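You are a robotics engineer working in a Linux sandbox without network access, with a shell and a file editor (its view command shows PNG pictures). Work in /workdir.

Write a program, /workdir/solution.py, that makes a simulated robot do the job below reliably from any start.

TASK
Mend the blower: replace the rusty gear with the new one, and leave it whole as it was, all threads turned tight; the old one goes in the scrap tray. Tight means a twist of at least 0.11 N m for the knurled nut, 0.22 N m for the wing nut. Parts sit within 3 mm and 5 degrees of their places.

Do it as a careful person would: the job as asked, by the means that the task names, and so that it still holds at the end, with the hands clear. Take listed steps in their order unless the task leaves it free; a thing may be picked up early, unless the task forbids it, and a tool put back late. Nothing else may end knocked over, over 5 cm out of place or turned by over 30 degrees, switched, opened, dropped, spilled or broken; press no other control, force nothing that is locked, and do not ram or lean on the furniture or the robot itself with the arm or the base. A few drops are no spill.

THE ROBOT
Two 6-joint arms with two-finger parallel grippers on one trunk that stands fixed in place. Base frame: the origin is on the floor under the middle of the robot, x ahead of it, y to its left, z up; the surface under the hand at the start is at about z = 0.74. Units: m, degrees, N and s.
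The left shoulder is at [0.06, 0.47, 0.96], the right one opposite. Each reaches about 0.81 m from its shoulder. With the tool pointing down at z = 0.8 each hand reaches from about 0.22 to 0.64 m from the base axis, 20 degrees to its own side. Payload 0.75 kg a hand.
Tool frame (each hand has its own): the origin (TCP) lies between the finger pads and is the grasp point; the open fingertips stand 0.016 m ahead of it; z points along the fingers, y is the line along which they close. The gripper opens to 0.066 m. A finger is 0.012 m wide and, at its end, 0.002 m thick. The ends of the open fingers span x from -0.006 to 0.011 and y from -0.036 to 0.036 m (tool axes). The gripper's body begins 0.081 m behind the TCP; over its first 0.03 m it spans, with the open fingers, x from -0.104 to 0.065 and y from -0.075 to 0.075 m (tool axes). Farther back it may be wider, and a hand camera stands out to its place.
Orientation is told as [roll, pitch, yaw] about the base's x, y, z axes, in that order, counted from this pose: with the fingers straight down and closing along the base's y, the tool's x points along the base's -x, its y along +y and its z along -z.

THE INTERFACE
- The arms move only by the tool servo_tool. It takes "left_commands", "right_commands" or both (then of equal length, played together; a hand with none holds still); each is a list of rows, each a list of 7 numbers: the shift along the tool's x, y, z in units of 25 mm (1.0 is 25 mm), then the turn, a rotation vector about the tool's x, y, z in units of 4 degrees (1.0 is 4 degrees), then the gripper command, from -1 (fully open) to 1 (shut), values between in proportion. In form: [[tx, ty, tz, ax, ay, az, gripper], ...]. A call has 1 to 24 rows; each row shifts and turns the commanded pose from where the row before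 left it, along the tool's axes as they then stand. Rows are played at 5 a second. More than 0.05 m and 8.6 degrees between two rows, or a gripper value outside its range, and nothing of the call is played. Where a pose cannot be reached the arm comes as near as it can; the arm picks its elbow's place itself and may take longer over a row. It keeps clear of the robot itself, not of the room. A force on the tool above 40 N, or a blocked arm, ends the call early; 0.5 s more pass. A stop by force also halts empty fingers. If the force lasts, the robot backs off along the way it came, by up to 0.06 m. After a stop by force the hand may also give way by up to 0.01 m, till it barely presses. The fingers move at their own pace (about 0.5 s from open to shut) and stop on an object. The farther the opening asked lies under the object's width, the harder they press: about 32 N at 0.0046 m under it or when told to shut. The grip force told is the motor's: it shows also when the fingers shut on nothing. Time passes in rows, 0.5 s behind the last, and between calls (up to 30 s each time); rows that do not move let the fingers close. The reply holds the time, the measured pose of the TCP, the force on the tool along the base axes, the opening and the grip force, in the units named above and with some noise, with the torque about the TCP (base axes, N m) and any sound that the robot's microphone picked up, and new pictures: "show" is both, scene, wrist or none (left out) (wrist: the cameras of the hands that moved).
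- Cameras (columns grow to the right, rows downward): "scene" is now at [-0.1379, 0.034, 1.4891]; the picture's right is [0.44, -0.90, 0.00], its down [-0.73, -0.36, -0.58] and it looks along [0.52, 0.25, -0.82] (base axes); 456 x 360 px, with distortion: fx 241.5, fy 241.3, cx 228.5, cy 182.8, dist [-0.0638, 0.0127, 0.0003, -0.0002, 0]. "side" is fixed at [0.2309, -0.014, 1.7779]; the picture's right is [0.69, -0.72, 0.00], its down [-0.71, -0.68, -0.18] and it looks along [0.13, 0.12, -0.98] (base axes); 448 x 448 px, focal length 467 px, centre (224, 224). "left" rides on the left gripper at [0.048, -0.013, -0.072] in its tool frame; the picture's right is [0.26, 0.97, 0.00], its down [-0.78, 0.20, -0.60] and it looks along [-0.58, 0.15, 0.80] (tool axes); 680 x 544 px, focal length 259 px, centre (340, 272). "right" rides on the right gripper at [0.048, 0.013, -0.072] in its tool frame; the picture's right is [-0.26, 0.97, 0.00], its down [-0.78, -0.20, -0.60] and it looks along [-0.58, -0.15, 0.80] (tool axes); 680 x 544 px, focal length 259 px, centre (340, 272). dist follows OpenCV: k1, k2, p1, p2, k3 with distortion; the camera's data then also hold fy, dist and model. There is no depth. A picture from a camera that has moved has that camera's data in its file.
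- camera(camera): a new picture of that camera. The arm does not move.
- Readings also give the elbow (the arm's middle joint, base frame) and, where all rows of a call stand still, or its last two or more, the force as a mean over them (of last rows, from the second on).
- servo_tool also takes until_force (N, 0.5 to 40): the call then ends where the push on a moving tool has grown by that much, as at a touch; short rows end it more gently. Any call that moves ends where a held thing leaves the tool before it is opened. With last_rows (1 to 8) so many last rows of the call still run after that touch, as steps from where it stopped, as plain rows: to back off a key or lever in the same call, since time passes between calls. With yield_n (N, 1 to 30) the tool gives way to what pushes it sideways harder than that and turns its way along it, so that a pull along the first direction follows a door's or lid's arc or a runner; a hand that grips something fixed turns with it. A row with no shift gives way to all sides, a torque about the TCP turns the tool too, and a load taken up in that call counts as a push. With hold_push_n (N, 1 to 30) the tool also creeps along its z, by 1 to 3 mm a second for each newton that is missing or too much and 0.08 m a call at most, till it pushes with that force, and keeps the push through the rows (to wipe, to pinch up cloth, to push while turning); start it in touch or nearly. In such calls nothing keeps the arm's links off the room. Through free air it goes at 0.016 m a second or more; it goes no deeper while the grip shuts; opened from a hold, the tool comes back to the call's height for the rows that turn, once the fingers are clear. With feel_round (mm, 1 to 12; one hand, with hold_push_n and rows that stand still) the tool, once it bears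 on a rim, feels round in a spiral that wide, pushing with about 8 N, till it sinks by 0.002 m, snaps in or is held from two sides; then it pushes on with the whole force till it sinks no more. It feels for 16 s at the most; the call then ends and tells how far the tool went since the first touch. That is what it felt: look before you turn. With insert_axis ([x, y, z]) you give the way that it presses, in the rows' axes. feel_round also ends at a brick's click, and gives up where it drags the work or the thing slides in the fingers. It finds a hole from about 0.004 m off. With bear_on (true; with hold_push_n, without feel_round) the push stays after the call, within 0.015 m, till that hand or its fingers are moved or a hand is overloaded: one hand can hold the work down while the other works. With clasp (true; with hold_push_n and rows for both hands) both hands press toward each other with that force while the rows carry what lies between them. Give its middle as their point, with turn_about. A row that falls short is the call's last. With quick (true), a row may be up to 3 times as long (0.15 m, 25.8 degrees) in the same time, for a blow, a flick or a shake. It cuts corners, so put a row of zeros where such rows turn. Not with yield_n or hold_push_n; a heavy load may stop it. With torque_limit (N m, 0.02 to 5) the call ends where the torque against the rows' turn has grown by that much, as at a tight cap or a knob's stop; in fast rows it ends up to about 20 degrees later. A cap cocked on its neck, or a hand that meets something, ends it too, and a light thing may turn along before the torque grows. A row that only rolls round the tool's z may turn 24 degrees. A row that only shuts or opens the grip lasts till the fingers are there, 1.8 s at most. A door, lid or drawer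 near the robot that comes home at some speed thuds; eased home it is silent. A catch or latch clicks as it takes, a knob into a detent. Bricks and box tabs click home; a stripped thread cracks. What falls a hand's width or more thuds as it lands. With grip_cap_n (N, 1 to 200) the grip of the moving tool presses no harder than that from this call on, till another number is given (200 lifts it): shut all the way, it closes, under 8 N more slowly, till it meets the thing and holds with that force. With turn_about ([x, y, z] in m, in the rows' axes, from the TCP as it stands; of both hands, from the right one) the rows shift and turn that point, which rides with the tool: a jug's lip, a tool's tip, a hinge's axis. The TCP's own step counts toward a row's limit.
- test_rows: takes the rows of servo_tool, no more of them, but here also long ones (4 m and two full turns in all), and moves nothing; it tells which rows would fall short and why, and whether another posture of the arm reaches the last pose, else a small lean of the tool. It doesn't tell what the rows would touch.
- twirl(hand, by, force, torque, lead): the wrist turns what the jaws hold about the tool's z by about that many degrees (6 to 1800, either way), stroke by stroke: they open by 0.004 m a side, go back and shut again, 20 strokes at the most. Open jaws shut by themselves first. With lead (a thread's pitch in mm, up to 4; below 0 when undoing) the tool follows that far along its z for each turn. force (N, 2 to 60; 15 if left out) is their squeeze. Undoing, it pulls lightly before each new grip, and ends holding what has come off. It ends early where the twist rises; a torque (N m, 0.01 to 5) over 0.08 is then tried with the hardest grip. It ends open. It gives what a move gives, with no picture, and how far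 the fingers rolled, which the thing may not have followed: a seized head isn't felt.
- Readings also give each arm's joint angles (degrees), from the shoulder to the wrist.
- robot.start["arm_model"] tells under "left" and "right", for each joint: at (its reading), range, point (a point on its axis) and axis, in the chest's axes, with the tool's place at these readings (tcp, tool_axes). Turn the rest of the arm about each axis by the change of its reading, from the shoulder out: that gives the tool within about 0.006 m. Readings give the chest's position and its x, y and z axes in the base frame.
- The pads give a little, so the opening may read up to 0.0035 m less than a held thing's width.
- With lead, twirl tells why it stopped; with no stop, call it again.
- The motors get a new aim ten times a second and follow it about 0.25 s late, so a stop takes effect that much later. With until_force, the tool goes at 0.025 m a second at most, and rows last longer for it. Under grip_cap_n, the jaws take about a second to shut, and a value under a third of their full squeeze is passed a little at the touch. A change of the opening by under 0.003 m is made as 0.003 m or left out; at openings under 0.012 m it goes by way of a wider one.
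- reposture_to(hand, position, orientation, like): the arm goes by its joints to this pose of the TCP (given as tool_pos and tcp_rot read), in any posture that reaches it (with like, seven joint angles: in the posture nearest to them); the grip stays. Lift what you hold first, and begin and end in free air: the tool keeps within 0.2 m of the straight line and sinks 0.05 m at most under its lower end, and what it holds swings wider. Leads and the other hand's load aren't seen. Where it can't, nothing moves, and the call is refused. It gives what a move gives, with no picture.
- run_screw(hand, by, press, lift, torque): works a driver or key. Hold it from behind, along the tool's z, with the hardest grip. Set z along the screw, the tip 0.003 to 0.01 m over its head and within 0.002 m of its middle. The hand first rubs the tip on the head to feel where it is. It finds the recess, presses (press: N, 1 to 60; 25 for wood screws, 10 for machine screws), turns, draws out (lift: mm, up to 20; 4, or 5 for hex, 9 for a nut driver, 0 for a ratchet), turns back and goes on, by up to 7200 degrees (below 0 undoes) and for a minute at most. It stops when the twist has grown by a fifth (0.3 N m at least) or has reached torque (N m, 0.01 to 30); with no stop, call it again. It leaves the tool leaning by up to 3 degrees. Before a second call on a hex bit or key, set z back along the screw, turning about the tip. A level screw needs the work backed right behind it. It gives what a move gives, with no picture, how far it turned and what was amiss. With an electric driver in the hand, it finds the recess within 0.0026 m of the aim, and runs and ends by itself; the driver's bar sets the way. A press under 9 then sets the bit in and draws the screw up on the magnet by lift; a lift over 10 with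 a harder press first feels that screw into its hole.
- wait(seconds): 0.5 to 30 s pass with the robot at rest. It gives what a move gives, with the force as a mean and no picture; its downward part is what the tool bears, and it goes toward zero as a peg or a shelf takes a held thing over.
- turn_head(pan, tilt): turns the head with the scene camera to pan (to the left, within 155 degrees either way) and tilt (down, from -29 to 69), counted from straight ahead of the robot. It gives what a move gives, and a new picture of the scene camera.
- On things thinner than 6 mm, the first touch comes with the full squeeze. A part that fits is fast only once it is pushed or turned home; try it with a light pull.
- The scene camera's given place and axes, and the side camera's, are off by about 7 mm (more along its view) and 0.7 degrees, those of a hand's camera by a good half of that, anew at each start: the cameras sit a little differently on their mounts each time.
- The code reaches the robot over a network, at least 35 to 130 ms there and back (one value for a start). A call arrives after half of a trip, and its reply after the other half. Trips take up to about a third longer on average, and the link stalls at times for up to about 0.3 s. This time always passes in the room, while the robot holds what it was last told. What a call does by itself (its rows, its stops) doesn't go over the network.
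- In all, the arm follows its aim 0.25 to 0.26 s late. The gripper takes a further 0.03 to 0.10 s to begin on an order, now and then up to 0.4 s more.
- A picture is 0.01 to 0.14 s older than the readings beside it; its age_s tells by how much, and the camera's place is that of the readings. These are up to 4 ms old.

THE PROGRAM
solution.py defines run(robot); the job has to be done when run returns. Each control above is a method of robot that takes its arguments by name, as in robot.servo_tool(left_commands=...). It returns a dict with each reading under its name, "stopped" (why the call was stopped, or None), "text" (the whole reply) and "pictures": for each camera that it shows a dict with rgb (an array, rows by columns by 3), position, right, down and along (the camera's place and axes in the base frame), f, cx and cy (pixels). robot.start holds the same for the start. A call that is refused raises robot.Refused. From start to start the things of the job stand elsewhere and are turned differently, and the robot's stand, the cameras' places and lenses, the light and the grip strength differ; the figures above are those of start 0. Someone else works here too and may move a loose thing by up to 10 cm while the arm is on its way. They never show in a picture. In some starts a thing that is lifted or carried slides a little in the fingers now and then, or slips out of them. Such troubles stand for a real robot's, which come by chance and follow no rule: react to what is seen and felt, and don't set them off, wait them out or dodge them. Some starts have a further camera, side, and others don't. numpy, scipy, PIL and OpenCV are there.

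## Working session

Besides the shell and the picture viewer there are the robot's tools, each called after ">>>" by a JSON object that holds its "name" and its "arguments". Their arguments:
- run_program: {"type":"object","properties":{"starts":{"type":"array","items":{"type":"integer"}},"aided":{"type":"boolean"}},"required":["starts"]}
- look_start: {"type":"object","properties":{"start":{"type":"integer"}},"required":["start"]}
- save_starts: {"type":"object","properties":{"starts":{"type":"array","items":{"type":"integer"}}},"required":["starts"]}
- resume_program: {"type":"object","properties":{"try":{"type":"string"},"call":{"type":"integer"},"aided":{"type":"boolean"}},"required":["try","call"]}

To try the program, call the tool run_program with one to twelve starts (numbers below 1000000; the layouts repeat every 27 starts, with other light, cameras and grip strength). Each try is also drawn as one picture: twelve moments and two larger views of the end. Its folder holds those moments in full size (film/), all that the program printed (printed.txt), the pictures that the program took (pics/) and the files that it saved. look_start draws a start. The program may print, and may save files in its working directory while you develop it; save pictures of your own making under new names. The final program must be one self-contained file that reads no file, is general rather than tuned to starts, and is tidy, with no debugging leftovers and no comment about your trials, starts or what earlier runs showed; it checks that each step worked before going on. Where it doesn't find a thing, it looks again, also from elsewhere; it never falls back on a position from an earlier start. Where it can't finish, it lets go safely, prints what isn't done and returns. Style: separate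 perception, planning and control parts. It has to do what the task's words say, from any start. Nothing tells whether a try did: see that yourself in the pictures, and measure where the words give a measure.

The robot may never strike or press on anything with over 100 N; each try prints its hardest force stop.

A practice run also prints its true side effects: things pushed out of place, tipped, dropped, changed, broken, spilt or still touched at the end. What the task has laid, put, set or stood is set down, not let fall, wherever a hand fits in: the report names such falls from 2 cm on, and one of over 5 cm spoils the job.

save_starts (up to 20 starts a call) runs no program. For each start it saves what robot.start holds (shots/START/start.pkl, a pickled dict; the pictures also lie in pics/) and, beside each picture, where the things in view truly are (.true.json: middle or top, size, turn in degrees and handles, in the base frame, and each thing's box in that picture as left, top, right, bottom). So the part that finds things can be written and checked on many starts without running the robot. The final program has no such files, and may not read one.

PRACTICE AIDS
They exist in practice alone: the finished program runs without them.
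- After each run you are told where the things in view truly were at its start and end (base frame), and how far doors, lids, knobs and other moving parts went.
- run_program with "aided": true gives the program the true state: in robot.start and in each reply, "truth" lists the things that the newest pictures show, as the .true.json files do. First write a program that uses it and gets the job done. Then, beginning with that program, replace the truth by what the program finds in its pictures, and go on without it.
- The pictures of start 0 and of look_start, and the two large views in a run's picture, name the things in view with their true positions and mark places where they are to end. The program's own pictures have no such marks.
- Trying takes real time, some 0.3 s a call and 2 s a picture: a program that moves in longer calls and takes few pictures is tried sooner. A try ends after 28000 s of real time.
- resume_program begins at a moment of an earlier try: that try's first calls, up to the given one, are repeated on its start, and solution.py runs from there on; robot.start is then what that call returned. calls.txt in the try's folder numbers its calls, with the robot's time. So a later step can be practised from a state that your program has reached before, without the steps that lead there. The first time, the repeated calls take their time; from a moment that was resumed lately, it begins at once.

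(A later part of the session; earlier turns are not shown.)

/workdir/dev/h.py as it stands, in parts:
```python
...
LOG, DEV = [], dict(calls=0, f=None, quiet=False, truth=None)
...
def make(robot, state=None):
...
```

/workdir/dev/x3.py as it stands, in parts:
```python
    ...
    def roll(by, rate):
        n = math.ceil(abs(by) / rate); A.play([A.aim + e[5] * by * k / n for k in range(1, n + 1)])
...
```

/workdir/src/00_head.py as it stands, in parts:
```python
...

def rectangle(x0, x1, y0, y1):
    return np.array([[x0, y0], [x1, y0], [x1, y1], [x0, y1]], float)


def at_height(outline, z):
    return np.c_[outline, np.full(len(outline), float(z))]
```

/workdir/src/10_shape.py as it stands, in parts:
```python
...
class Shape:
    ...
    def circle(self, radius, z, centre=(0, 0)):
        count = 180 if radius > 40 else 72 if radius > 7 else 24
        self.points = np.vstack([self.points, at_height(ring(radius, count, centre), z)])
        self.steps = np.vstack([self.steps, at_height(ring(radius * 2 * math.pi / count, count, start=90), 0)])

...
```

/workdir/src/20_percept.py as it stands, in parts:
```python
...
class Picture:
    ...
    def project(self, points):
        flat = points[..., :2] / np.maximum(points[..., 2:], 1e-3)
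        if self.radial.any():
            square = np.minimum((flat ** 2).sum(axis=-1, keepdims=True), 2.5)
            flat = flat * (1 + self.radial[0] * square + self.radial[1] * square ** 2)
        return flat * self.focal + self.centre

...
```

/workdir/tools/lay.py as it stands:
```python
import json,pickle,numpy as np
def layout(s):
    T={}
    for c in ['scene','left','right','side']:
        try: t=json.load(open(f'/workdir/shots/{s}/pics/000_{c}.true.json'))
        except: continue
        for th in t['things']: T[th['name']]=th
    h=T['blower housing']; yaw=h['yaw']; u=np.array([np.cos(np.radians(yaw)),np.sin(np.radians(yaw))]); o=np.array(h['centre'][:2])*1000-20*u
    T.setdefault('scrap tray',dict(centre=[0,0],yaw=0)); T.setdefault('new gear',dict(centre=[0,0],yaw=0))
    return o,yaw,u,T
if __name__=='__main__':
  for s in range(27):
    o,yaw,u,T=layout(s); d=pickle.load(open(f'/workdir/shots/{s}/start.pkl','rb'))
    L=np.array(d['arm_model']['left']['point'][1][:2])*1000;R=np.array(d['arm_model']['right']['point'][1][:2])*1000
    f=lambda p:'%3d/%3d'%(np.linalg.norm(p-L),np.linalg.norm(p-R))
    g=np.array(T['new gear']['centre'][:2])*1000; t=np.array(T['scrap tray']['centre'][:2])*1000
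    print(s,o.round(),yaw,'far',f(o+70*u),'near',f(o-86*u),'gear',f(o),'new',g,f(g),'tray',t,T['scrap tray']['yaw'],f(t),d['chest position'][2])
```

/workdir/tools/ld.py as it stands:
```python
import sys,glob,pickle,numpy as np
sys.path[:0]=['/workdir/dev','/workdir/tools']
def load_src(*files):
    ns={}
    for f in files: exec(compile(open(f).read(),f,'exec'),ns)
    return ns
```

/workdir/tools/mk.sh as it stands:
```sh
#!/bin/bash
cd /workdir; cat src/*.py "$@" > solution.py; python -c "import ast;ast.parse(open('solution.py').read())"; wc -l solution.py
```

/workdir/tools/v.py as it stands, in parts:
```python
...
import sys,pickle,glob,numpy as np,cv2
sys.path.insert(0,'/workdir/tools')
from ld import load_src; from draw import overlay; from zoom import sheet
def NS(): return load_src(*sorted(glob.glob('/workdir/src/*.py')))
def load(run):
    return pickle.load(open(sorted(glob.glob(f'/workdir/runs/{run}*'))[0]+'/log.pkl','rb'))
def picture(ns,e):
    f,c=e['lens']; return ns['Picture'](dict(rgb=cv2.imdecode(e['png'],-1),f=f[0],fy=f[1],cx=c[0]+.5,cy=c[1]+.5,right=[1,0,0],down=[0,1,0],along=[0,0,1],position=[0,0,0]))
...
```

```bash
cd /workdir; python tools/lay.py 2>&1 | head -40; cat shots/4/pics/000_scene.true.json | python -c "
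import json,sys
d=json.load(sys.stdin); d=d if isinstance(d,list) else d.get('things',d)
for x in d: print(json.dumps(x)[:330])"
```

```text
0 [456. 214.] -62.0 far 533/755 near 398/838 gear 471/789 new [310. 410.] 257/914 tray [334. -68.] -80.0 603/486 0.9601
1 [416. 118.] -98.0 far 545/623 near 454/766 gear 500/687 new [458. 306.] 430/872 tray [ 433. -192.] -66.0 759/465 0.96
2 [433. 116.] -91.0 far 564/636 near 460/769 gear 514/694 new [287. 276.] 298/779 tray [ 359. -240.] -87.0 770/377 0.96
3 [405. 107.] -84.0 far 557/617 near 435/742 gear 500/672 new [577. 101.] 635/770 tray [ 363. -248.] -99.0 779/375 0.9601
4 [403.  72.] -86.0 far 582/586 near 459/712 gear 525/641 new [505. 270.] 487/863 tray [ 409. -175.] -80.0 733/456 0.9601
5 [457. 114.] -86.0 far 585/652 near 474/775 gear 532/705 new [490. 281.] 469/865 tray [ 524. -208.] -116.0 821/532 0.96
6 [370. 212.] -135.0 far 402/684 near 420/830 gear 403/749 new [407. 453.] 347/986 tray [330. -84.] -65.0 616/471 0.96
7 [442.  54.] -95.0 far 614/589 near 510/723 gear 564/648 new [490. 247.] 484/836 tray [ 476. -242.] -79.0 824/474 0.9599
8 [489. 191.] -82.0 far 560/736 near 460/854 gear 512/787 new [444. 433.] 385/981 tray [460. -68.] -103.0 670/567 0.9601
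9 [395. 106.] -109.0 far 531/597 near 459/750 gear 494/666 new [406. 339.] 369/879 tray [ 401. -210.] -89.0 760/428 0.96
10 [383. 253.] -120.0 far 399/722 near 392/877 gear 388/792 new [301. 505.] 243/1004 tray [0 0] 0 473/473 0.9601
11 [403. 151.] -39.0 far 538/700 near 383/729 gear 469/709 new [416. 411.] 360/950 tray [ 423. -139.] -59.0 708/491 0.9601
12 [432. 111.] -92.0 far 566/630 near 463/764 gear 516/689 new [344. 308.] 326/828 tray [ 428. -215.] -115.0 777/447 0.96
13 [398.  65.] -123.0 far 552/562 near 508/718 gear 527/632 new [417. 334.] 382/879 tray [ 388. -219.] -96.0 763/413 0.96
14 [385. 111.] -108.0 far 522/597 near 447/750 gear 484/665 new [304. 327.] 282/833 tray [ 400. -247.] -116.0 793/406 0.9599
15 [422. 149.] -137.0 far 482/649 near 499/799 gear 483/716 new [319. 451.] 259/956 tray [ 311. -130.] -95.0 650/422 0.96
16 [374.  34.] -109.0 far 580/525 near 492/677 gear 537/593 new [394. 238.] 406/782 tray [ 371. -244.] -74.0 778/384 0.9599
17 [397. 249.] -125.0 far 407/725 near 414/879 gear 403/794 new [420. 531.] 365/1063 tray [0 0] 0 473/473 0.9601
18 [458. 180.] -59.0 far 557/732 near 414/805 gear 492/762 new [354. 397.] 302/915 tray [ 336. -171.] -125.0 697/406 0.9601
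19 [421.  81.] -76.0 far 592/613 near 457/720 gear 530/659 new [286. 335.] 263/836 tray [ 368. -252.] -124.0 784/377 0.9599
20 [427. 108.] -52.0 far 584/664 near 430/717 gear 515/684 new [414. 331.] 380/875 tray [ 393. -200.] -127.0 748/428 0.9599
21 [429. 119.] -103.0 far 548/629 near 471/777 gear 509/695 new [417. 307.] 392/855 tray [ 364. -233.] -69.0 765/385 0.9599
22 [425.  72.] -111.0 far 575/585 near 507/737 gear 540/653 new [466. 341.] 426/906 tray [0 0] 0 473/473 0.9599
23 [383. 182.] -112.0 far 461/657 near 412/813 gear 433/727 new [282. 413.] 229/910 tray [354. -97.] -110.0 638/474 0.96
24 [415.  90.] -55.0 far 588/639 near 434/700 gear 519/663 new [373. 339.] 339/867 tray [ 447. -205.] -83.0 778/469 0.96
25 [459. 117.] -99.0 far 573/646 near 492/788 gear 532/709 new [533. 342.] 490/939 tray [ 409. -222.] -97.0 775/428 0.9601
26 [363.  36.] -86.0 far 590/533 near 457/661 gear 529/589 new [505. 268.] 488/861 tray [ 396. -236.] -82.0 781/409 0.9598
{"name": "blower housing", "centre": [0.404, 0.052, 0.81], "size": [0.252, 0.212, 0.14], "yaw": -86.0, "tilt": 0, "foot_top_z": [0.74, 0.88], "box": [164, 167, 217, 210]}
{"name": "new gear", "centre": [0.505, 0.27, 0.757], "size": [0.053, 0.053, 0.033], "yaw": -135.0, "tilt": 0, "foot_top_z": [0.74, 0.773], "box": [142, 176, 153, 185]}
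{"name": "crank wheel", "centre": [0.399, 0.112, 0.836], "size": [0.059, 0.059, 0.068], "yaw": -86.0, "tilt": 0, "foot_top_z": [0.802, 0.87], "box": [170, 180, 185, 191]}
{"name": "gear bridge", "centre": [0.402, 0.08, 0.83], "size": [0.184, 0.038, 0.008], "yaw": -86.0, "tilt": 0, "foot_top_z": [0.826, 0.834], "box": [162, 172, 205, 189]}
{"name": "crank", "centre": [0.361, 0.11, 0.886], "size": [0.106, 0.032, 0.058], "yaw": -176.0, "tilt": 3, "foot_top_z": [0.855, 0.917], "box": [170, 173, 179, 195]}
{"name": "knurled nut", "centre": [0.399, 0.112, 0.879], "size": [0.03, 0.03, 0.017], "yaw": -86.0, "tilt": 0, "foot_top_z": [0.871, 0.888], "box": [169, 171, 177, 178]}
{"name": "wing nut", "centre": [0.396, 0.158, 0.846], "size": [0.044, 0.019, 0.024], "yaw": -86.0, "tilt": 0, "foot_top_z": [0.834, 0.858], "box": [159, 179, 169, 185]}
{"name": "wing nut", "centre": [0.407, 0.003, 0.846], "size": [0.044, 0.019, 0.024], "yaw": -86.0, "tilt": 0, "foot_top_z": [0.834, 0.858], "box": [196, 171, 205, 177]}
{"name": "rusty gear", "centre": [0.402, 0.072, 0.808], "size": [0.053, 0.053, 0.033], "yaw": -86.0, "tilt": 0, "foot_top_z": [0.792, 0.825], "box": [183, 183, 193, 190]}
{"name": "tray", "top": [0.409, -0.175, 0.744], "size": [0.134, 0.094], "yaw": -80.0}
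{"name": "scrap tray", "centre": [0.409, -0.175, 0.754], "size": [0.14, 0.1, 0.028], "yaw": -80.0, "tilt": 0, "foot_top_z": [0.74, 0.768], "box": [223, 168, 258, 193]}
```

```bash
cd /workdir; cat > dev/y2.py <<'EOF'
@guarded
def run(robot):
    f = make(robot, '/workdir/runs/042_start4/s12.state'); job = DEV['job']
    job.steps = job.steps[1:]
    job.ATTEMPTS = 2
    job.run()
EOF
python - <<'EOF'
import pickle
d=pickle.load(open('/workdir/runs/042_start4/s12.state','rb')); print(d['left'], d['calls'])
EOF
sed -i "s/job.steps = job.steps\[1:\]/job.steps = Job(f.robot).steps[:0] + job.steps[-4:]/" dev/y2.py; sed -i "s/Job(f.robot).steps\[:0\] + //" dev/y2.py; cat dev/y2.py; tools/mk.sh dev/h.py dev/y2.py
```

```text
5 1064
@guarded
def run(robot):
    f = make(robot, '/workdir/runs/042_start4/s12.state'); job = DEV['job']
    job.steps = job.steps[-4:]
    job.ATTEMPTS = 2
    job.run()
2003 solution.py
```

>>> {"name": "resume_program", "arguments": {"try": "042_start4", "call": 1064, "aided": true}}

```text
start 4: the program ran to its end; ended at 1460 s after 281 calls; force stops 0; side effects: none; picture: runs/043_start4/film.png
truly, at the start (base frame, m): blower housing middle [0.404, 0.052, 0.81], turned -86.0 degrees; new gear middle [0.505, 0.27, 0.757], turned -135.0 degrees; crank wheel middle [0.399, 0.112, 0.836], turned -86.0 degrees; gear bridge middle [0.402, 0.08, 0.83], turned -86.0 degrees; crank middle [0.361, 0.11, 0.886], turned -176.0 degrees; knurled nut middle [0.399, 0.112, 0.879], turned -86.0 degrees; wing nut middle [0.396, 0.158, 0.846], turned -86.0 degrees; wing nut middle [0.407, 0.003, 0.846], turned -86.0 degrees; rusty gear middle [0.402, 0.072, 0.808], turned -86.0 degrees; tray top [0.409, -0.175, 0.744], turned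 -80.0 degrees; scrap tray middle [0.409, -0.175, 0.754], turned -80.0 degrees
truly, at the end (base frame, m): blower housing middle [0.403, 0.054, 0.81], turned -85.0 degrees; new gear middle [0.401, 0.073, 0.808], turned 60.0 degrees; crank wheel middle [0.398, 0.114, 0.836], turned 90.0 degrees; gear bridge middle [0.401, 0.082, 0.83], turned -85.0 degrees; crank middle [0.395, 0.292, 0.769], turned -144.0 degrees; knurled nut middle [0.299, 0.226, 0.748], turned 65.0 degrees; wing nut middle [0.394, 0.16, 0.846], turned 98.0 degrees; wing nut middle [0.497, 0.361, 0.752], turned -80.0 degrees; rusty gear middle [0.277, -0.054, 0.757], turned -127.0 degrees; tray top [0.409, -0.175, 0.744], turned -80.0 degrees; scrap tray middle [0.409, -0.175, 0.754], turned -80.0 degrees
.1  3.1 -0.7] tool [-41.5 -36.6 144. ] sw -127 lean 0.5 op 15.4 push -6.2 Tz -0.04
   #37 housing doubt 0.1 sup 0.92 len 545 [ 0.3 -0.3 -0.1] [-0. -0.  0.] cpu 0.0
   #37 crank (held) sup 0.59 len 595 col 0.69 d [0.  0.1 0.1] [ 0.2  0.3 -0.1] at [-42.4  -2.4 129.6] yaw -89.4 tilt 4.4
    settle False n=8 miss [-0.1 -0.7  1.  -0.6] tool [-40.1 -34.  145.6] sw -127 lean 0.6 op 15.4 push -6.3 Tz 0.02
   #38 housing doubt 0.1 sup 0.87 len 528 [ 0.3 -0.2 -0.1] [-0. -0.  0.] cpu 0.0
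   #38 crank (held) sup 0.59 len 611 col 0.67 d [-0.  -0.   0.1] [-0.3  0.1  0. ] at [-40.9   0.3 131.8] yaw -89.3 tilt 5.0
    settle False n=8 miss [ 1.  -1.8  1.8 -0.5] tool [-41.3 -35.  144.8] sw -127 lean 0.4 op 15.4 push -6.2 Tz 0.02
   #39 housing doubt 0.1 sup 0.89 len 545 [ 0.2 -0.2  0.1] [ 0. -0. -0.] cpu 0.0
   #39 crank (held) sup 0.57 len 592 col 0.68 d [ 0.  0. -0.] [ 0.  0. -0.] at [-41.9  -0.7 130.7] yaw -89.4 tilt 4.9
    settle False n=8 miss [ 0.4 -1.1  1.5 -0.3] tool [-40.8 -34.5 145. ] sw -127 lean 0.6 op 15.4 push -4.5 Tz -0.01
    lower True n=4 miss [ 0.2 -0.7  0.5 -0.3] tool [-40.5 -35.1 138.9] sw -127 lean 0.9 op 15.4 push 3.8 Tz 0.05
    lower False n=5 miss [-2.2 -1.5  2.2 -0.9] tool [-40.8 -32.1 129.2] sw -127 lean 1.6 op 15.4 push 14.0 Tz 0.08
   #40 housing doubt 0.1 sup 0.84 len 537 [-0.6  0.9  0.1] [0.  0.  0.1] cpu 0.0
   #40 crank (held) REJECTED sup 0.20 len 174 col 0.32 d [-0. -0. -0.] [ 0.2  0.3 -0.2] at [-40.8   1.6 115.7] yaw -89.3 tilt 6.0
   #40 crank (held) sup 0.65 len 561 col 0.68 d [-2.5 -0.   9.7] [-0.2 18.9 -0.2] at [-40.7  -0.2 125.5] yaw -89.3 tilt 24.7
Trouble: the crank does not go down onto its seat.
SAVED t02 call 1320 t 1428.0
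 recover [call 1320 t 1428]
    lift True tool [-40.8 -35.3 133.7] sw -127 lean 1.0 op 15.4 push -13.6 Tz -0.23
    lift True tool [-41.6 -36.1 155.8] sw -127 lean 0.8 op 15.4 push -10.3 Tz 0.02
 park [call 1327 t 1436]
   #41 crank (held) sup 0.60 len 513 col 0.67 d [-0.   0.3 -0.6] [ 0.7 -0.5 -0.2] at [-42.3  -3.9 196.5] yaw -90.3 tilt 23.0
   #43 crank (held) sup 0.67 len 588 col 0.53 d [-0.1  0.1 -0.1] [ 0.5 -0.1  0.1] at [-237.7   48.3   20.4] yaw -59.2 tilt 0.5
    lower False n=4 miss [ 0.1 -0.3 -2.9 -0.1] tool [-221.6   21.8   19.3] sw -142 lean 22.6 op 15.4 push 8.6 Tz -0.03
   #44 crank sup 0.75 len 817 col 0.60 d [-0.3  0.2 -1. ] [ 0.1 -0.2 -0. ] at [-236.1   46.7    1.2] yaw -59.2 tilt 0.2
Not done: put on the crank; put on the knurled nut; put the rusty gear in the scrap tray; clear the hands.
```

```bash
cd /workdir; grep -v "housing doubt 0.1" runs/043_start4/printed.txt | cut -c1-200 | head -100
```

```text
SAVED s13 call 1064 t 1215.8
 find crank [call 1064 t 1216]
   #0 crank sup 0.78 len 521 col 0.72 d [ 1.9 -2.9 -0.7] [-0.1 -0.   0.7] at [-244.8   36.2   -0.7] yaw -57.3 tilt 0.1
 grasp crank [call 1070 t 1222]
   #1 crank sup 0.96 len 1071 col 0.70 d [-0.7 -0.5  0.9] [-0.1  0.  -0.1] at [-245.6   36.4    0.2] yaw -57.4 tilt 0.1
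    lower True n=6 miss [-1.1  0.3  0.1  0.2] tool [-226.9    8.9   21.4] sw -117 lean 0.7 op 31.8 push 1.3 Tz 0.03
   #2 crank sup 0.76 len 934 col 0.68 d [-0.1 -0.2  0.3] [-0.4 -0.2 -0.1] at [-245.8   36.5    0.4] yaw -57.5 tilt 0.4
    lower True n=2 miss [ 0.6 -0.3  0.6  0. ] tool [-227.9    7.2   17.1] sw -117 lean 0.3 op 31.8 push 0.6 Tz 0.00
    settle True n=0 miss [ 0.6 -0.3  0.6  0. ] tool [-227.9    7.2   17.1] sw -117 lean 0.3 op 31.8 push 0.6 Tz 0.00
    grip 15.4 sq 32.9
   #3 crank (held) sup 0.73 len 727 col 0.67 d [ 0.  -0.1 -0.5] [-0.5 -0.4 -0.1] at [-247.4   34.2   12.4] yaw -57.7 tilt 1.1
 put_on crank 0.07857957222879008 [call 1087 t 1241]
   #4 crank (held) sup 0.52 len 487 col 0.65 d [-0.1  0.   0.2] [ 0.   0.1 -0.1] at [-41.1   0.8 161.5] yaw -89.7 tilt 0.4
   #5 crank (held) sup 0.53 len 494 col 0.66 d [-0.  0.  0.] [-0.1  0.  -0.1] at [-41.1   0.5 149.7] yaw -89.7 tilt 0.3
 pass_gate 129.6 [call 1092 t 1247]
    lower True n=4 miss [1.1 0.6 0.5 0.2] tool [-39.4 -35.6 148.8] sw -127 lean 0.7 op 15.4 push -0.1 Tz 0.07
   #6 crank (held) sup 0.58 len 576 col 0.65 d [0. 0. 0.] [0.  0.1 0. ] at [-39.2  -1.2 132. ] yaw -90.1 tilt 0.1
    settle True n=3 miss [ 0.2 -0.1  1.6 -0. ] tool [-40.1 -34.6 147.7] sw -127 lean 0.8 op 15.4 push -1.4 Tz -0.01
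   #7 crank (held) sup 0.59 len 587 col 0.66 d [ 0.   0.  -0.1] [ 0.  -0.1 -0. ] at [-40.2  -0.3 130.9] yaw -89.9 tilt 0.1
    lower False n=4 miss [-0.3  0.7 -2.1 -0.2] tool [-39.2 -34.2 144.3] sw -127 lean 1.1 op 15.4 push 5.1 Tz 0.04
    lower True n=0 miss [-1.   1.5  1.2 -0.1] tool [-38.3 -33.6 148. ] sw -127 lean 0.9 op 15.4 push -5.6 Tz -0.02
   #8 crank (held) sup 0.54 len 518 col 0.66 d [0.1 0.3 0.7] [-0.5  1.9 -0.3] at [-38.3   0.7 132.1] yaw -90.1 tilt 2.1
    settle False n=8 miss [ 0.2 -0.6  0.7 -0.2] tool [-40.5 -34.4 148. ] sw -127 lean 0.4 op 15.4 push -5.4 Tz 0.02
   #9 crank (held) sup 0.63 len 700 col 0.67 d [-0.3 -0.4  1. ] [0.1 1.  0.4] at [-40.9   0.2 132.9] yaw -89.3 tilt 2.8
    settle True n=3 miss [ 0.2 -0.2 -0.2 -0.1] tool [-40.  -34.7 147.9] sw -127 lean 0.4 op 15.4 push -5.6 Tz -0.01
   #10 crank (held) sup 0.63 len 698 col 0.67 d [-0.  -0.   0.1] [-0.   0.1 -0. ] at [-40.4  -0.4 132.7] yaw -89.8 tilt 2.8
    settle True n=3 miss [ 0.3 -0.1  0.1 -0. ] tool [-39.9 -34.8 147.5] sw -127 lean 0.5 op 15.4 push -2.4 Tz 0.00
    lower False n=2 miss [ 1.  -1.  -3.6 -0.1] tool [-40.8 -34.7 144.2] sw -127 lean 0.6 op 15.4 push 5.4 Tz 0.06
    lower True n=0 miss [ 2.3 -2.8  3.6 -0. ] tool [-42.7 -36.6 144.2] sw -127 lean 0.1 op 15.4 push -5.5 Tz -0.02
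   #11 crank (held) sup 0.62 len 689 col 0.67 d [0.  0.  0.1] [ 0.1  0.1 -0. ] at [-42.7  -1.8 129.3] yaw -90.0 tilt 2.8
    settle False n=8 miss [-0.2  0.1 -0.3 -0.3] tool [-39.6 -34.3 147.7] sw -127 lean 0.8 op 15.4 push -8.3 Tz -0.08
   #12 crank (held) sup 0.62 len 685 col 0.68 d [-0.  0. -0.] [ 0. -0.  0.] at [-40.1  -0.1 132.8] yaw -89.6 tilt 3.1
    lower False n=3 miss [-0.3 -1.  -2.9 -0.5] tool [-41.3 -34.1 143.3] sw -127 lean 0.9 op 15.4 push 4.4 Tz 0.02
    lower True n=0 miss [ 1.5 -3.4  4.3 -0.4] tool [-43.  -35.8 143.3] sw -127 lean 0.2 op 15.4 push -6.5 Tz -0.01
   #13 crank (held) sup 0.60 len 581 col 0.69 d [-0.4 -0.   1.5] [-0.2  2.4 -0.1] at [-43.4  -1.  129.9] yaw -89.7 tilt 5.4
    settle False n=8 miss [ 0.6 -1.2  1.1 -0.3] tool [-40.9 -35.3 144.7] sw -127 lean 0.7 op 15.4 push -3.5 Tz 0.04
   #14 crank (held) sup 0.60 len 616 col 0.65 d [-0.1 -0.1  0.1] [-0.6  0.2  0. ] at [-41.2  -0.5 131.7] yaw -89.6 tilt 6.0
    settle False n=8 miss [ 2.  -2.3  2.3 -0.3] tool [-41.9 -36.6 143.6] sw -127 lean 0.4 op 15.4 push -3.5 Tz 0.01
   #15 crank (held) sup 0.59 len 609 col 0.65 d [-0.  -0.1  0.1] [-0.4  0.  -0. ] at [-42.6  -1.7 130.4] yaw -89.6 tilt 5.9
    settle False n=8 miss [-0.4 -1.1  2.1 -0.4] tool [-40.6 -34.4 143.2] sw -127 lean 1.2 op 15.4 push -4.5 Tz 0.02
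    lower False n=1 miss [-1.3 -1.2 -4.6 -0.7] tool [-40.5 -34.2 142.9] sw -126 lean 1.2 op 15.4 push 4.9 Tz 0.07
    lower True n=0 miss [ 0.3 -2.6  2.8 -0.5] tool [-42.  -35.  142.6] sw -126 lean 0.8 op 15.4 push -6.9 Tz -0.07
   #16 crank (held) sup 0.61 len 625 col 0.66 d [-0.  -0.   0.4] [-0.4  0.4 -0.1] at [-42.5  -0.1 130.4] yaw -89.5 tilt 6.7
    settle False n=8 miss [ 0.9 -1.1  2.  -0.2] tool [-40.6 -35.7 142.9] sw -126 lean 1.0 op 15.4 push 1.0 Tz -0.04
   #17 crank (held) sup 0.65 len 751 col 0.66 d [ 0.   0.1 -0.1] [ 0.3  0.  -0. ] at [-41.1  -1.  130.3] yaw -89.8 tilt 6.8
    settle False n=8 miss [ 0.5 -1.4  2.5 -0.5] tool [-40.8 -35.3 142.6] sw -126 lean 0.9 op 15.4 push -0.5 Tz -0.06
   #18 crank (held) sup 0.64 len 744 col 0.66 d [-0.   0.   0.1] [-0.   0.1 -0.1] at [-41.4  -0.4 130.2] yaw -89.5 tilt 6.8
    settle True n=7 miss [-0.3  0.2  0.8 -0. ] tool [-39.4 -34.7 144.2] sw -127 lean 1.0 op 15.4 push -1.4 Tz 0.01
    lower True n=3 miss [ 0.4 -1.4  1.6 -0.7] tool [-40.  -35.3 136.3] sw -126 lean 1.1 op 15.4 push -0.7 Tz 0.04
    lower False n=2 miss [-0.2 -0.7 -2.5 -0.9] tool [-39.8 -34.6 132.7] sw -125 lean 1.2 op 15.4 push 7.0 Tz 0.01
   #19 crank (held) sup 0.65 len 755 col 0.66 d [-0.  -0.   0.1] [-0.1  0.  -0. ] at [-40.4   0.4 120.5] yaw -89.1 tilt 7.1
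Trouble: the crank does not go down onto its seat.
SAVED t01 call 1201 t 1326.5
 recover [call 1201 t 1326]
    lift True tool [-40.3 -35.4 137.2] sw -125 lean 0.7 op 15.4 push -13.9 Tz -0.18
    lift True tool [-39.8 -35.6 163.7] sw -125 lean 0.2 op 15.4 push -11.1 Tz -0.06
 park [call 1208 t 1334]
   #20 crank (held) sup 0.56 len 635 col 0.66 d [-0.1  0.5 -0.5] [ 0.9 -0.4 -0.6] at [-41.6  -1.3 169.4] yaw -89.5 tilt 5.8
   #22 crank (held) sup 0.62 len 619 col 0.66 d [ 0.7  0.1 -0.5] [ 0.7 -0.4  0. ] at [-246.8   36.6   20.2] yaw -58.9 tilt 0.7
    lower False n=5 miss [-1.2 -0.4 -1.7 -0. ] tool [-230.2   10.3   17.7] sw -127 lean 5.4 op 15.4 push 7.4 Tz 0.00
   #23 crank sup 0.91 len 1024 col 0.68 d [-0.1 -0.4 -0.3] [ 0.2 -0.1  0.2] at [-247.1   38.3    0.6] yaw -59.0 tilt 0.2
 find crank [call 1225 t 1352]
   #24 crank sup 0.94 len 658 col 0.75 d [ 0.7  0.3 -0.5] [ 0.1  0.1 -0.3] at [-246.5   37.9    0.1] yaw -59.3 tilt 0.1
 grasp crank [call 1228 t 1355]
   #25 crank sup 0.96 len 1093 col 0.69 d [-0.3 -0.2  0.1] [-0.  -0.   0.2] at [-246.8   38.1    0.2] yaw -59.1 tilt 0.0
    lower True n=5 miss [-0.4  0.1 -0.5  0.1] tool [-229.3    9.3   22. ] sw -119 lean 0.3 op 31.8 push 0.9 Tz 0.04
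   #26 crank sup 0.81 len 1026 col 0.69 d [-0.3 -0.3 -0.1] [-0.2 -0.3 -0.1] at [-247.3   38.2    0.1] yaw -59.2 tilt 0.3
    lower True n=2 miss [ 0.3 -0.1 -0.3 -0.3] tool [-230.     8.7   17.7] sw -119 lean 0.1 op 31.8 push 0.7 Tz 0.01
    settle True n=0 miss [ 0.3 -0.1 -0.3 -0.3] tool [-230.     8.7   17.7] sw -119 lean 0.1 op 31.8 push 0.7 Tz 0.01
    grip 15.4 sq 32.6
   #27 crank (held) sup 0.72 len 710 col 0.66 d [-0.2 -0.1  0.1] [-0.3 -0.4 -0.1] at [-248.6   36.3   13.1] yaw -59.5 tilt 1.0
 put_on crank 0.07857957222879008 [call 1242 t 1369]
   #28 crank (held) sup 0.52 len 483 col 0.65 d [-0.1 -0.   0.2] [-0.1  0.2 -0.1] at [-41.1   0.4 162.8] yaw -89.9 tilt 0.5
   #29 crank (held) sup 0.55 len 501 col 0.67 d [-0.   0.   0.1] [-0.1  0.  -0. ] at [-39.9   1.  150.7] yaw -90.0 tilt 0.4
 pass_gate 129.6 [call 1247 t 1375]
    lower True n=4 miss [ 0.5 -0.2 -0.7  0.1] tool [-40.1 -34.4 150.1] sw -127 lean 0.4 op 15.4 push -0.3 Tz 0.02
   #30 crank (held) sup 0.59 len 583 col 0.66 d [ 0.1  0.  -0.1] [ 0.1 -0.1  0. ] at [-40.   -0.8 132.8] yaw -90.1 tilt 0.2
    settle True n=6 miss [0.1 0.1 1.7 0.2] tool [-39.9 -33.8 148. ] sw -127 lean 0.6 op 15.4 push -2.0 Tz -0.08
   #31 crank (held) sup 0.61 len 595 col 0.66 d [ 0.  0. -0.] [-0. -0. -0.] at [-40.   -0.1 130.9] yaw -90.1 tilt 0.2
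    lower False n=4 miss [-0.6  1.5 -2.9  0.1] tool [-38.5 -33.3 145.6] sw -127 lean 1.0 op 15.4 push 4.2 Tz 0.10
    lower True n=0 miss [ 1.5 -0.8  4.2  0.1] tool [-40.8 -35.1 145.7] sw -127 lean 0.3 op 15.4 push -6.7 Tz -0.01
   #32 crank (held) sup 0.60 len 595 col 0.66 d [-0.1 -0.1  0.6] [-0.4  1.   0.1] at [-40.9  -1.2 129. ] yaw -89.9 tilt 0.8
    settle True n=3 miss [0.3 0.  0.8 0. ] tool [-39.9 -34.1 148.5] sw -127 lean 0.3 op 15.4 push -8.6 Tz 0.02
   #33 crank (held) sup 0.58 len 579 col 0.66 d [-0.  -0.   0.1] [-0.   0.1  0. ] at [-40.1  -0.3 132.1] yaw -89.9 tilt 1.0
    lower False n=4 miss [-0.8  0.4 -2.5 -0.3] tool [-39.3 -32.5 144.4] sw -127 lean 0.9 op 15.4 push 6.0 Tz 0.10
    lower True n=0 miss [-0.5 -1.   3.2 -0.3] tool [-40.6 -33.3 145.8] sw -127 lean 0.4 op 15.4 push -7.0 Tz 0.02
   #34 crank (held) sup 0.59 len 577 col 0.67 d [-0.3 -0.1  1.7] [-0.2  2.9  0.1] at [-41.    0.7 131.1] yaw -89.5 tilt 4.0
    settle True n=3 miss [-0.1  0.1  0.5 -0.3] tool [-39.5 -33.9 146.8] sw -127 lean 0.4 op 15.4 push -6.7 Tz 0.02
   #35 crank (held) sup 0.57 len 555 col 0.68 d [-0.2 -0.2  0.5] [-0.3  0.6  0.2] at [-39.9   0.2 132.7] yaw -89.4 tilt 4.7
    settle True n=0 miss [-0.2  0.1 -0.1 -0.5] tool [-39.4 -34.  146.8] sw -127 lean 0.4 op 15.4 push -6.7 Tz 0.02
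   #36 crank (held) sup 0.55 len 538 col 0.67 d [-0.  -0.   0.1] [0.1 0.1 0. ] at [-39.7  -0.  132.8] yaw -89.4 tilt 4.7
    settle True n=0 miss [ 0.   0.3 -0.2 -0.5] tool [-39.2 -34.2 146.9] sw -127 lean 0.4 op 15.4 push -6.7 Tz 0.02
    lower False n=2 miss [ 1.   0.3 -4.2 -0.6] tool [-40.  -35.1 144. ] sw -127 lean 0.6 op 15.4 push 4.3 Tz -0.01
    lower True n=0 miss [ 2.7 -2.1  3.1 -0.7] tool [-41.5 -36.6 144. ] sw -127 lean 0.5 op 15.4 push -6.2 Tz -0.04
   #37 crank (held) sup 0.59 len 595 col 0.69 d [0.  0.1 0.1] [ 0.2  0.3 -0.1] at [-42.4  -2.4 129.6] yaw -89.4 tilt 4.4
    settle False n=8 miss [-0.1 -0.7  1.  -0.6] tool [-40.1 -34.  145.6] sw -127 lean 0.6 op 15.4 push -6.3 Tz 0.02
   #38 crank (held) sup 0.59 len 611 col 0.67 d [-0.  -0.   0.1] [-0.3  0.1  0. ] at [-40.9   0.3 131.8] yaw -89.3 tilt 5.0
    settle False n=8 miss [ 1.  -1.8  1.8 -0.5] tool [-41.3 -35.  144.8] sw -127 lean 0.4 op 15.4 push -6.2 Tz 0.02
   #39 crank (held) sup 0.57 len 592 col 0.68 d [ 0.  0. -0.] [ 0.  0. -0.] at [-41.9  -0.7 130.7] yaw -89.4 tilt 4.9
    settle False n=8 miss [ 0.4 -1.1  1.5 -0.3] tool [-40.8 -34.5 145. ] sw -127 lean 0.6 op 15.4 push -4.5 Tz -0.01
```

```bash
cd /workdir; python tools/v.py 043 6:wheel 7:wheel 31:wheel 32:wheel 19:wheel 36:wheel raw cols=3 sc=600 m=40; cp out/a.png out/b.png;  python tools/v.py 043 6:wheel:crank 7:wheel:crank 31:wheel:crank 32:wheel:crank cols=2 sc=900 m=10
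```

```text
(no output)
```

View /workdir/out/b.png

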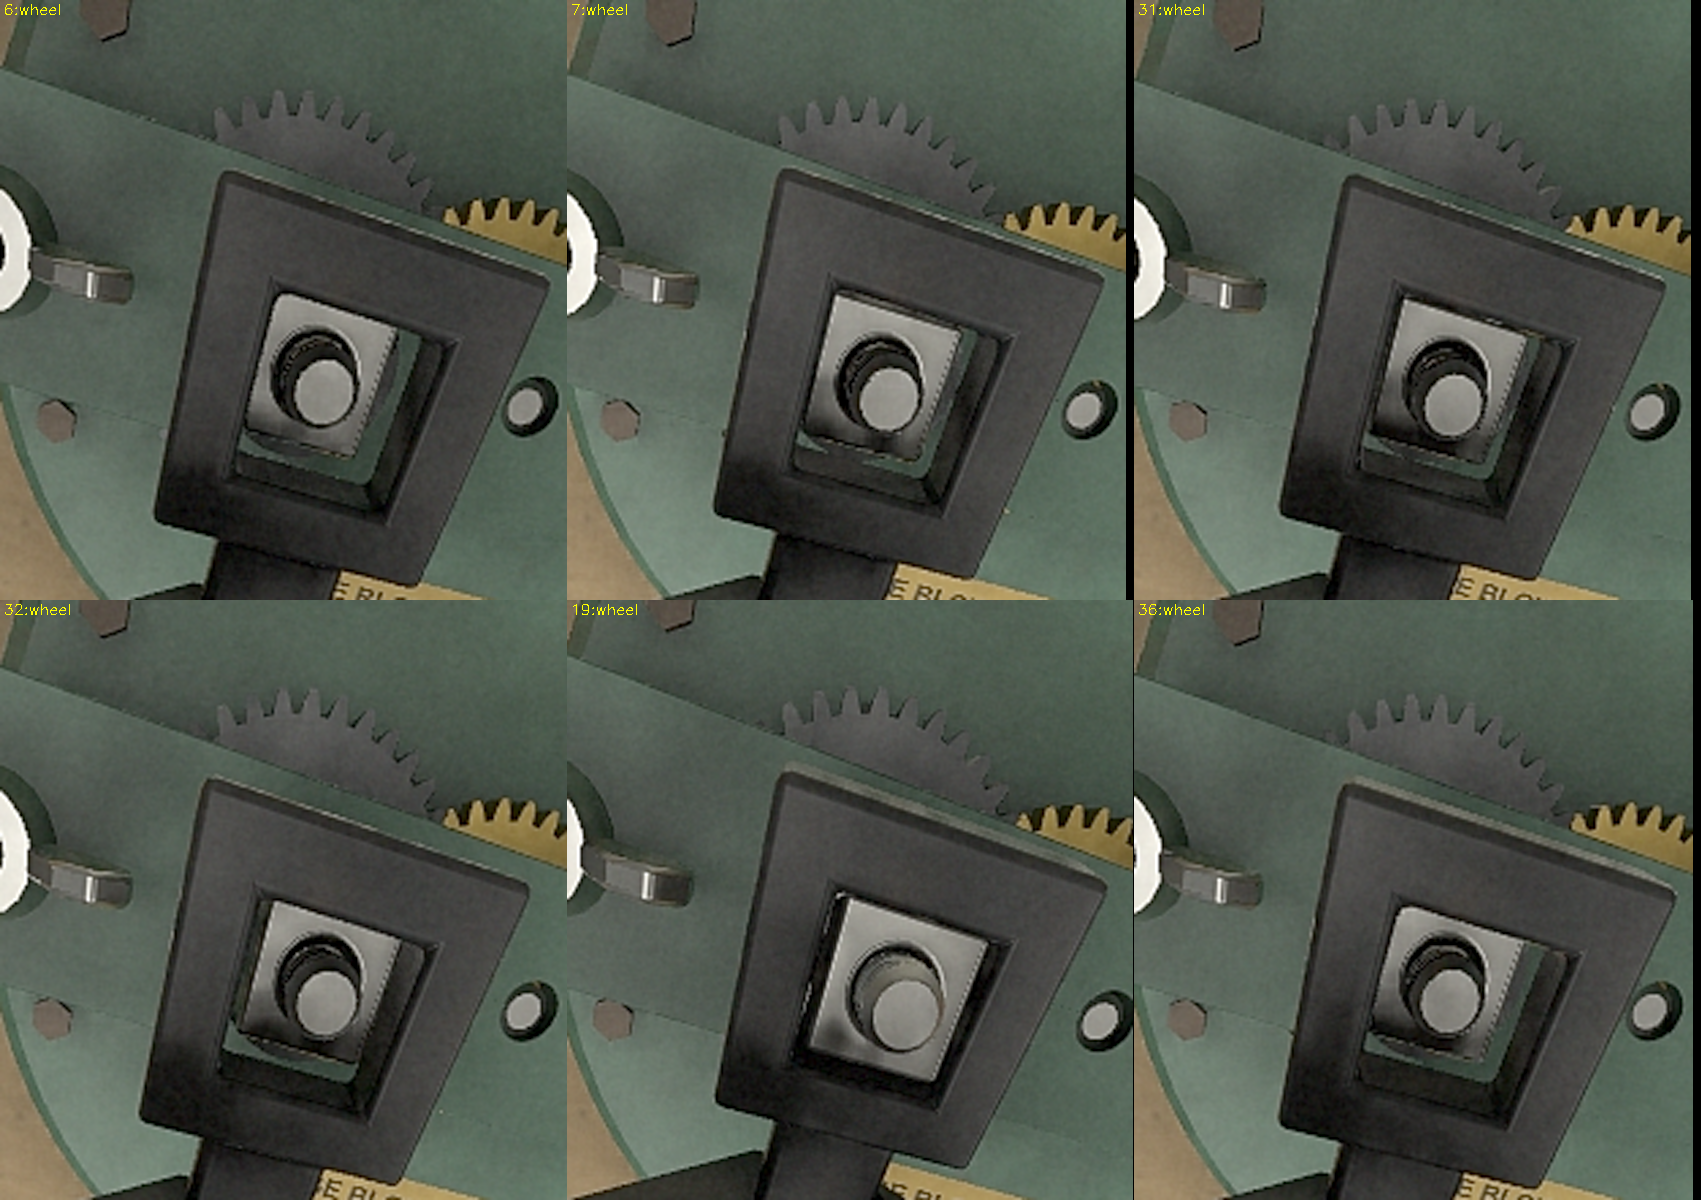

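```bash
cd /workdir; grep -h "crank wheel" runs/03[6-9]*/printed.txt | grep "#" | cut -c1-200 | head -40; python - <<'EOF'
import pickle,glob
for r in ('036','037','038','039'):
    for p in glob.glob(f'/workdir/runs/{r}*/log.pkl'):
        L=pickle.load(open(p,'rb'))
        out=[]
        for i,e in enumerate(L):
            t=e['truth']; t=t if isinstance(t,list) else (t or {}).get('things',[])
            w=[x['yaw'] for x in t if x['name']=='crank wheel']; h=[x['yaw'] for x in t if x['name']=='blower housing']
            if w and (not out or out[-1][1]!=w[0]): out.append((i,w[0],h))
        print(r,out)
EOF
```

```text
   #7 crank wheel (held) sup 0.82 len 487 col 0.77 d [-0.1  0.3 -0.7] [ 0.3 -0.6  0.8] at [-41.6  -2.1 157.6] yaw -0.0 tilt 0.6 cpu 0.1
   #8 crank wheel (held) sup 0.78 len 472 col 0.79 d [-0.2  0.1 -0.7] [-0.1 -0.   0. ] at [-378.7  147.6  170.1] yaw 54.1 tilt 2.0 cpu 0.1
   #9 crank wheel sup 0.78 len 460 col 0.79 d [ 1.4  0.8 -0.7] [ 0.  -0.3  0. ] at [-376.1  149.2    1.6] yaw 54.1 tilt 0.3 cpu 0.1
   #24 crank wheel sup 0.73 len 435 col 0.82 d [-1.2 -0.4  0.7] [-0.1 -0.1  0.3] at [-375.6  148.9    2.2] yaw 54.3 tilt 0.1 cpu 0.1
   #25 crank wheel sup 0.76 len 420 col 0.76 d [-0.   0.3 -0.5] [-0.1 -0.1 -0.1] at [-375.8  149.     1.6] yaw 54.3 tilt 0.2 cpu 0.1
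   #26 crank wheel sup 0.64 len 465 col 0.70 d [-0.   0.1  0.5] [-0.1 -0.1 -0.1] at [-375.9  149.     2.1] yaw 54.2 tilt 0.1 cpu 0.1
   #27 crank wheel (held) sup 0.77 len 493 col 0.75 d [-0.   0.  -0.2] [ 0.2 -0.4  0.2] at [-41.6  -2.2 160.8] yaw 0.2 tilt 0.7 cpu 0.1
   #28 crank wheel (held) sup 0.76 len 486 col 0.76 d [0. 0. 0.] [-0. -0.  0.] at [-38.2   0.2 152. ] yaw 0.1 tilt 1.1 cpu 0.1
   #29 crank wheel (held) sup 0.82 len 517 col 0.77 d [-0.1 -0.  -0.1] [ 0.  -0.  -0.1] at [-44.9  -5.  140.2] yaw -0.2 tilt 0.7 cpu 0.1
   #30 crank wheel (held) sup 0.77 len 490 col 0.77 d [0.1 0.  0.1] [-0.  -0.1  0.1] at [-37.    1.6 144. ] yaw 0.5 tilt 1.8 cpu 0.1
   #31 crank wheel (held) sup 0.75 len 474 col 0.77 d [-0.1 -0.  -0. ] [-0.   0.1 -0.1] at [-40.9  -1.  143.7] yaw -0.0 tilt 0.7 cpu 0.1
   #32 crank wheel (held) sup 0.75 len 470 col 0.77 d [ 0.  -0.1 -0.1] [-0.  -0.1  0.4] at [-40.5  -0.4 143.4] yaw 0.1 tilt 1.1 cpu 0.1
   #33 crank wheel (held) sup 0.62 len 326 col 0.70 d [-1.2 -0.8  0.5] [-1.   1.2 -0.1] at [-40.4   0.2  61.4] yaw -0.6 tilt 0.1 cpu 0.1
   #34 crank wheel sup 0.70 len 324 col 0.76 d [-0.1  0.1 -0.2] [-0.3  0.   0.4] at [-40.1   0.1  61.8] yaw -0.5 tilt 0.3 cpu 0.1
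   #0 crank wheel (held) sup 0.79 len 501 col 0.76 d [-0.1 -0.  -0.2] [ 0.2 -0.4  0.2] at [-41.5  -2.4 160.8] yaw 0.2 tilt 0.9
   #1 crank wheel (held) sup 0.75 len 477 col 0.76 d [ 0.   0.  -0.1] [ 0.1 -0.1  0. ] at [-38.2  -0.5 152.1] yaw 0.1 tilt 1.3
   #2 crank wheel (held) sup 0.78 len 494 col 0.77 d [-0. -0.  0.] [-0.1  0.1 -0.2] at [-45.   -6.  140.2] yaw -0.5 tilt 0.7
   #3 crank wheel (held) sup 0.77 len 490 col 0.77 d [-0. -0. -0.] [-0.1 -0.   0.2] at [-38.    1.  144.8] yaw 0.1 tilt 1.5
   #4 crank wheel (held) sup 0.76 len 483 col 0.77 d [ 0.1 -0.   0. ] [-0.  -0.   0.1] at [-39.8   0.2 145.6] yaw 0.1 tilt 1.2
   #0 crank wheel (held) sup 0.76 len 477 col 0.70 d [-0.1 -0.1 -0.1] [ 0.1 -0.5 -0.1] at [-40.8   0.1 157.5] yaw -179.8 tilt 0.8
   #1 crank wheel (held) sup 0.75 len 470 col 0.70 d [ 0.  -0.2 -0.1] [-0.1 -0.   0.4] at [-41.1  -0.1 147.1] yaw -179.6 tilt 0.7
   #2 crank wheel (held) sup 0.75 len 474 col 0.69 d [-0.   0.1  0.1] [-0.   0.1  0. ] at [-39.5  -0.4 142.7] yaw -179.8 tilt 0.3
   #3 crank wheel (held) sup 0.75 len 470 col 0.69 d [-0.  0.  0.] [ 0.   0.  -0.1] at [-39.8   0.7 144.1] yaw -180.0 tilt 0.3
   #4 crank wheel (held) sup 0.75 len 472 col 0.69 d [-0. -0. -0.] [-0.  -0.   0.1] at [-40.4   0.2 143.1] yaw -179.9 tilt 0.3
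   #5 crank wheel (held) sup 0.74 len 471 col 0.69 d [ 0.  0. -0.] [ 0.  -0.  -0.3] at [-39.7   0.  144.2] yaw 179.8 tilt 0.3
   #6 crank wheel (held) sup 0.73 len 384 col 0.67 d [-0.3 -0.3  0.2] [-0.3  0.3  0.2] at [-39.4   0.4  61.4] yaw -179.8 tilt 0.6
   #7 crank wheel sup 0.67 len 343 col 0.79 d [-0.2 -0.1  0.4] [ 0.6 -0.2 -0.1] at [-39.8   0.1  62.4] yaw -179.9 tilt 0.6
036 [(0, -85.0, [-85.0])]
037 [(0, -85.0, [-85.0]), (8, -31.0, [-85.0]), (27, -85.0, [-85.0]), (33, -86.0, [-85.0])]
038 [(0, -85.0, [-85.0])]
039 [(0, 95.0, [-85.0]), (19, 96.0, [-85.0]), (20, 95.0, [-85.0]), (22, 96.0, [-85.0])]
```

```bash
cd /workdir; python - <<'EOF'
import pickle,glob
for r in ('040','041','042','043'):
    for p in glob.glob(f'/workdir/runs/{r}*/log.pkl'):
        L=pickle.load(open(p,'rb'))
        out=[]
        for i,e in enumerate(L):
            t=e['truth']; t=t if isinstance(t,list) else (t or {}).get('things',[])
            w=[x['yaw'] for x in t if x['name']=='crank wheel']; h=[x['yaw'] for x in t if x['name']=='new gear']
            if w and (not out or out[-1][1]!=w[0]): out.append((i,w[0],h))
        print(r,out)
EOF
```

```text
040 [(0, 96.0, [60.0])]
041 [(0, 96.0, [60.0])]
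042 [(0, 96.0, [60.0])]
043 [(0, 96.0, [60.0]), (20, 95.0, [60.0]), (41, 90.0, [60.0])]
```

View /workdir/out/a.png

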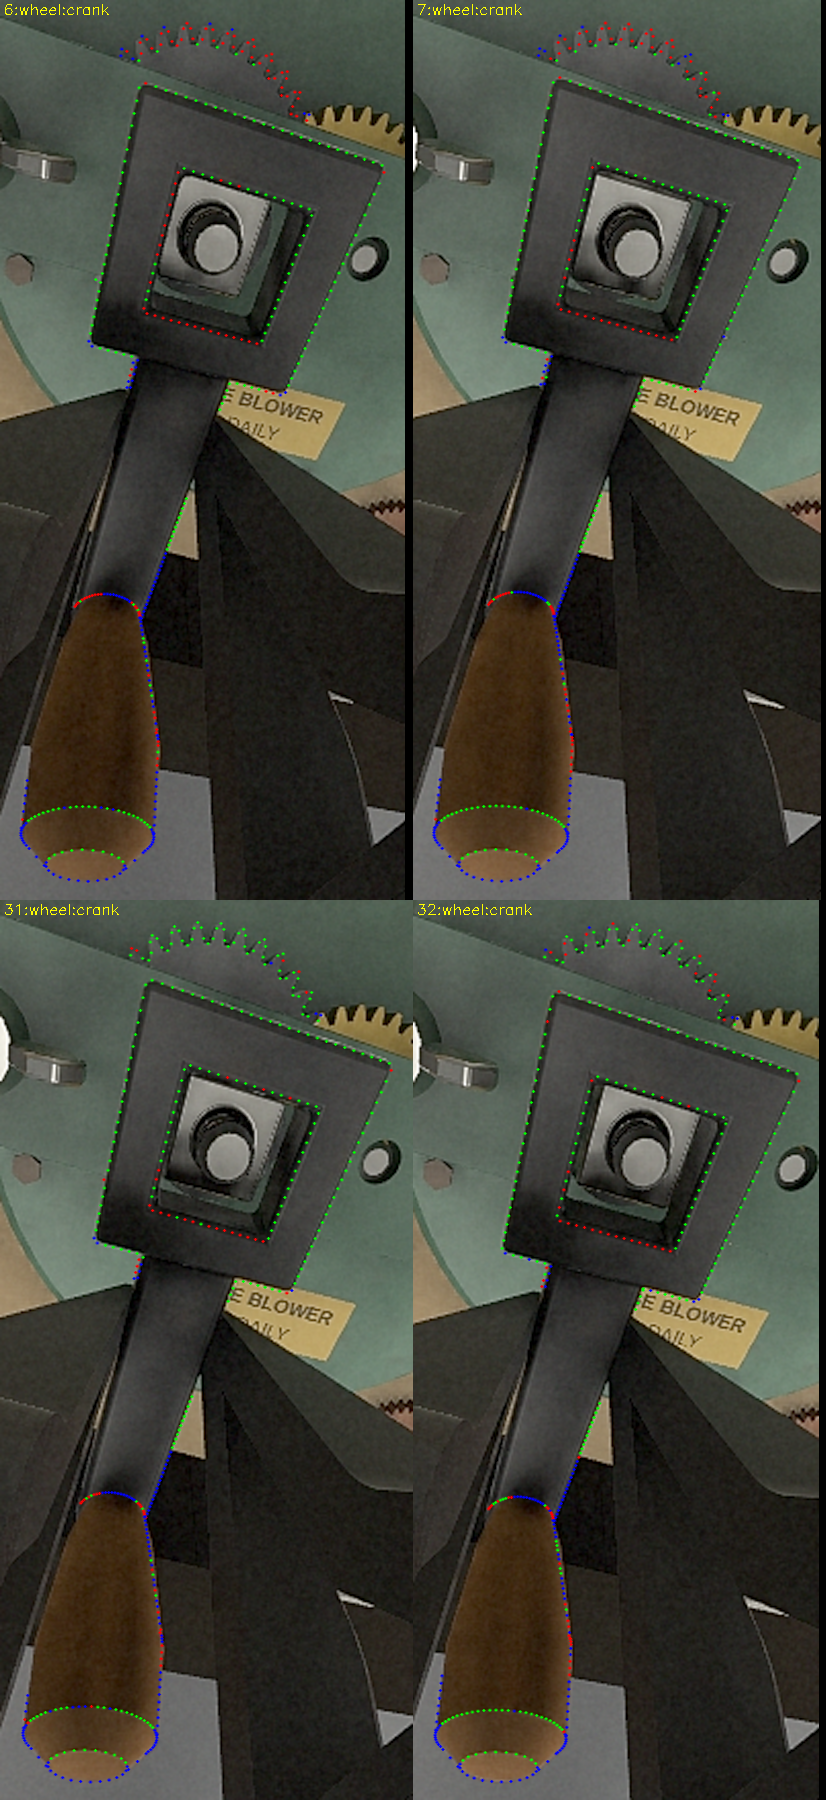

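```bash
cd /workdir; cat > /tmp/z.py <<'EOF'
import sys; sys.path.insert(0,'/workdir/tools')
from v import *
ns=NS(); L=load('043'); ims=[]
for i in (7,31,32,19,10,3):
    e=L[i]; pic=picture(ns,e); C=e['parts']['crank']; H=e['housing']
    R=ns['rectangle']; A=ns['at_height']; ap=ns['apply']
    c=pic.project(ap(C,[[0,0,6]]))[0]; h=38; l,t=(c-h).astype(int); sc=600/(2*h)
    im=cv2.resize((255*(pic.rgb[t:t+2*h,l:l+2*h]/255)**0.6).astype(np.uint8),None,fx=sc,fy=sc,interpolation=cv2.INTER_CUBIC)[...,::-1].copy()
    def poly(P,col):
        q=((pic.project(P)-(l,t)+0.5)*sc-0.5)
        for a,b in zip(q,np.roll(q,-1,0)):
            for s in np.linspace(0,1,9): cv2.circle(im,tuple((a+(b-a)*s).round().astype(int)),1,col,-1)
    poly(ap(C,A(R(-9.15,9.15,-9.15,9.15),12)),(0,255,0)); poly(ap(C,A(R(-8.5,8.5,-8.5,8.5),0.5)),(0,255,255))
    poly(ap(H@ns['upright'](-40,0,0,1),A(R(-7.85,7.85,-7.85,7.85),129.6)),(0,0,255))
    cv2.putText(im,str(i),(3,14),0,0.5,(255,255,0),1); ims.append(im)
cv2.imwrite('/workdir/out/a.png',np.vstack([np.hstack(ims[:3]),np.hstack(ims[3:])]))
EOF
python /tmp/z.py
```

```text
(no output)
```

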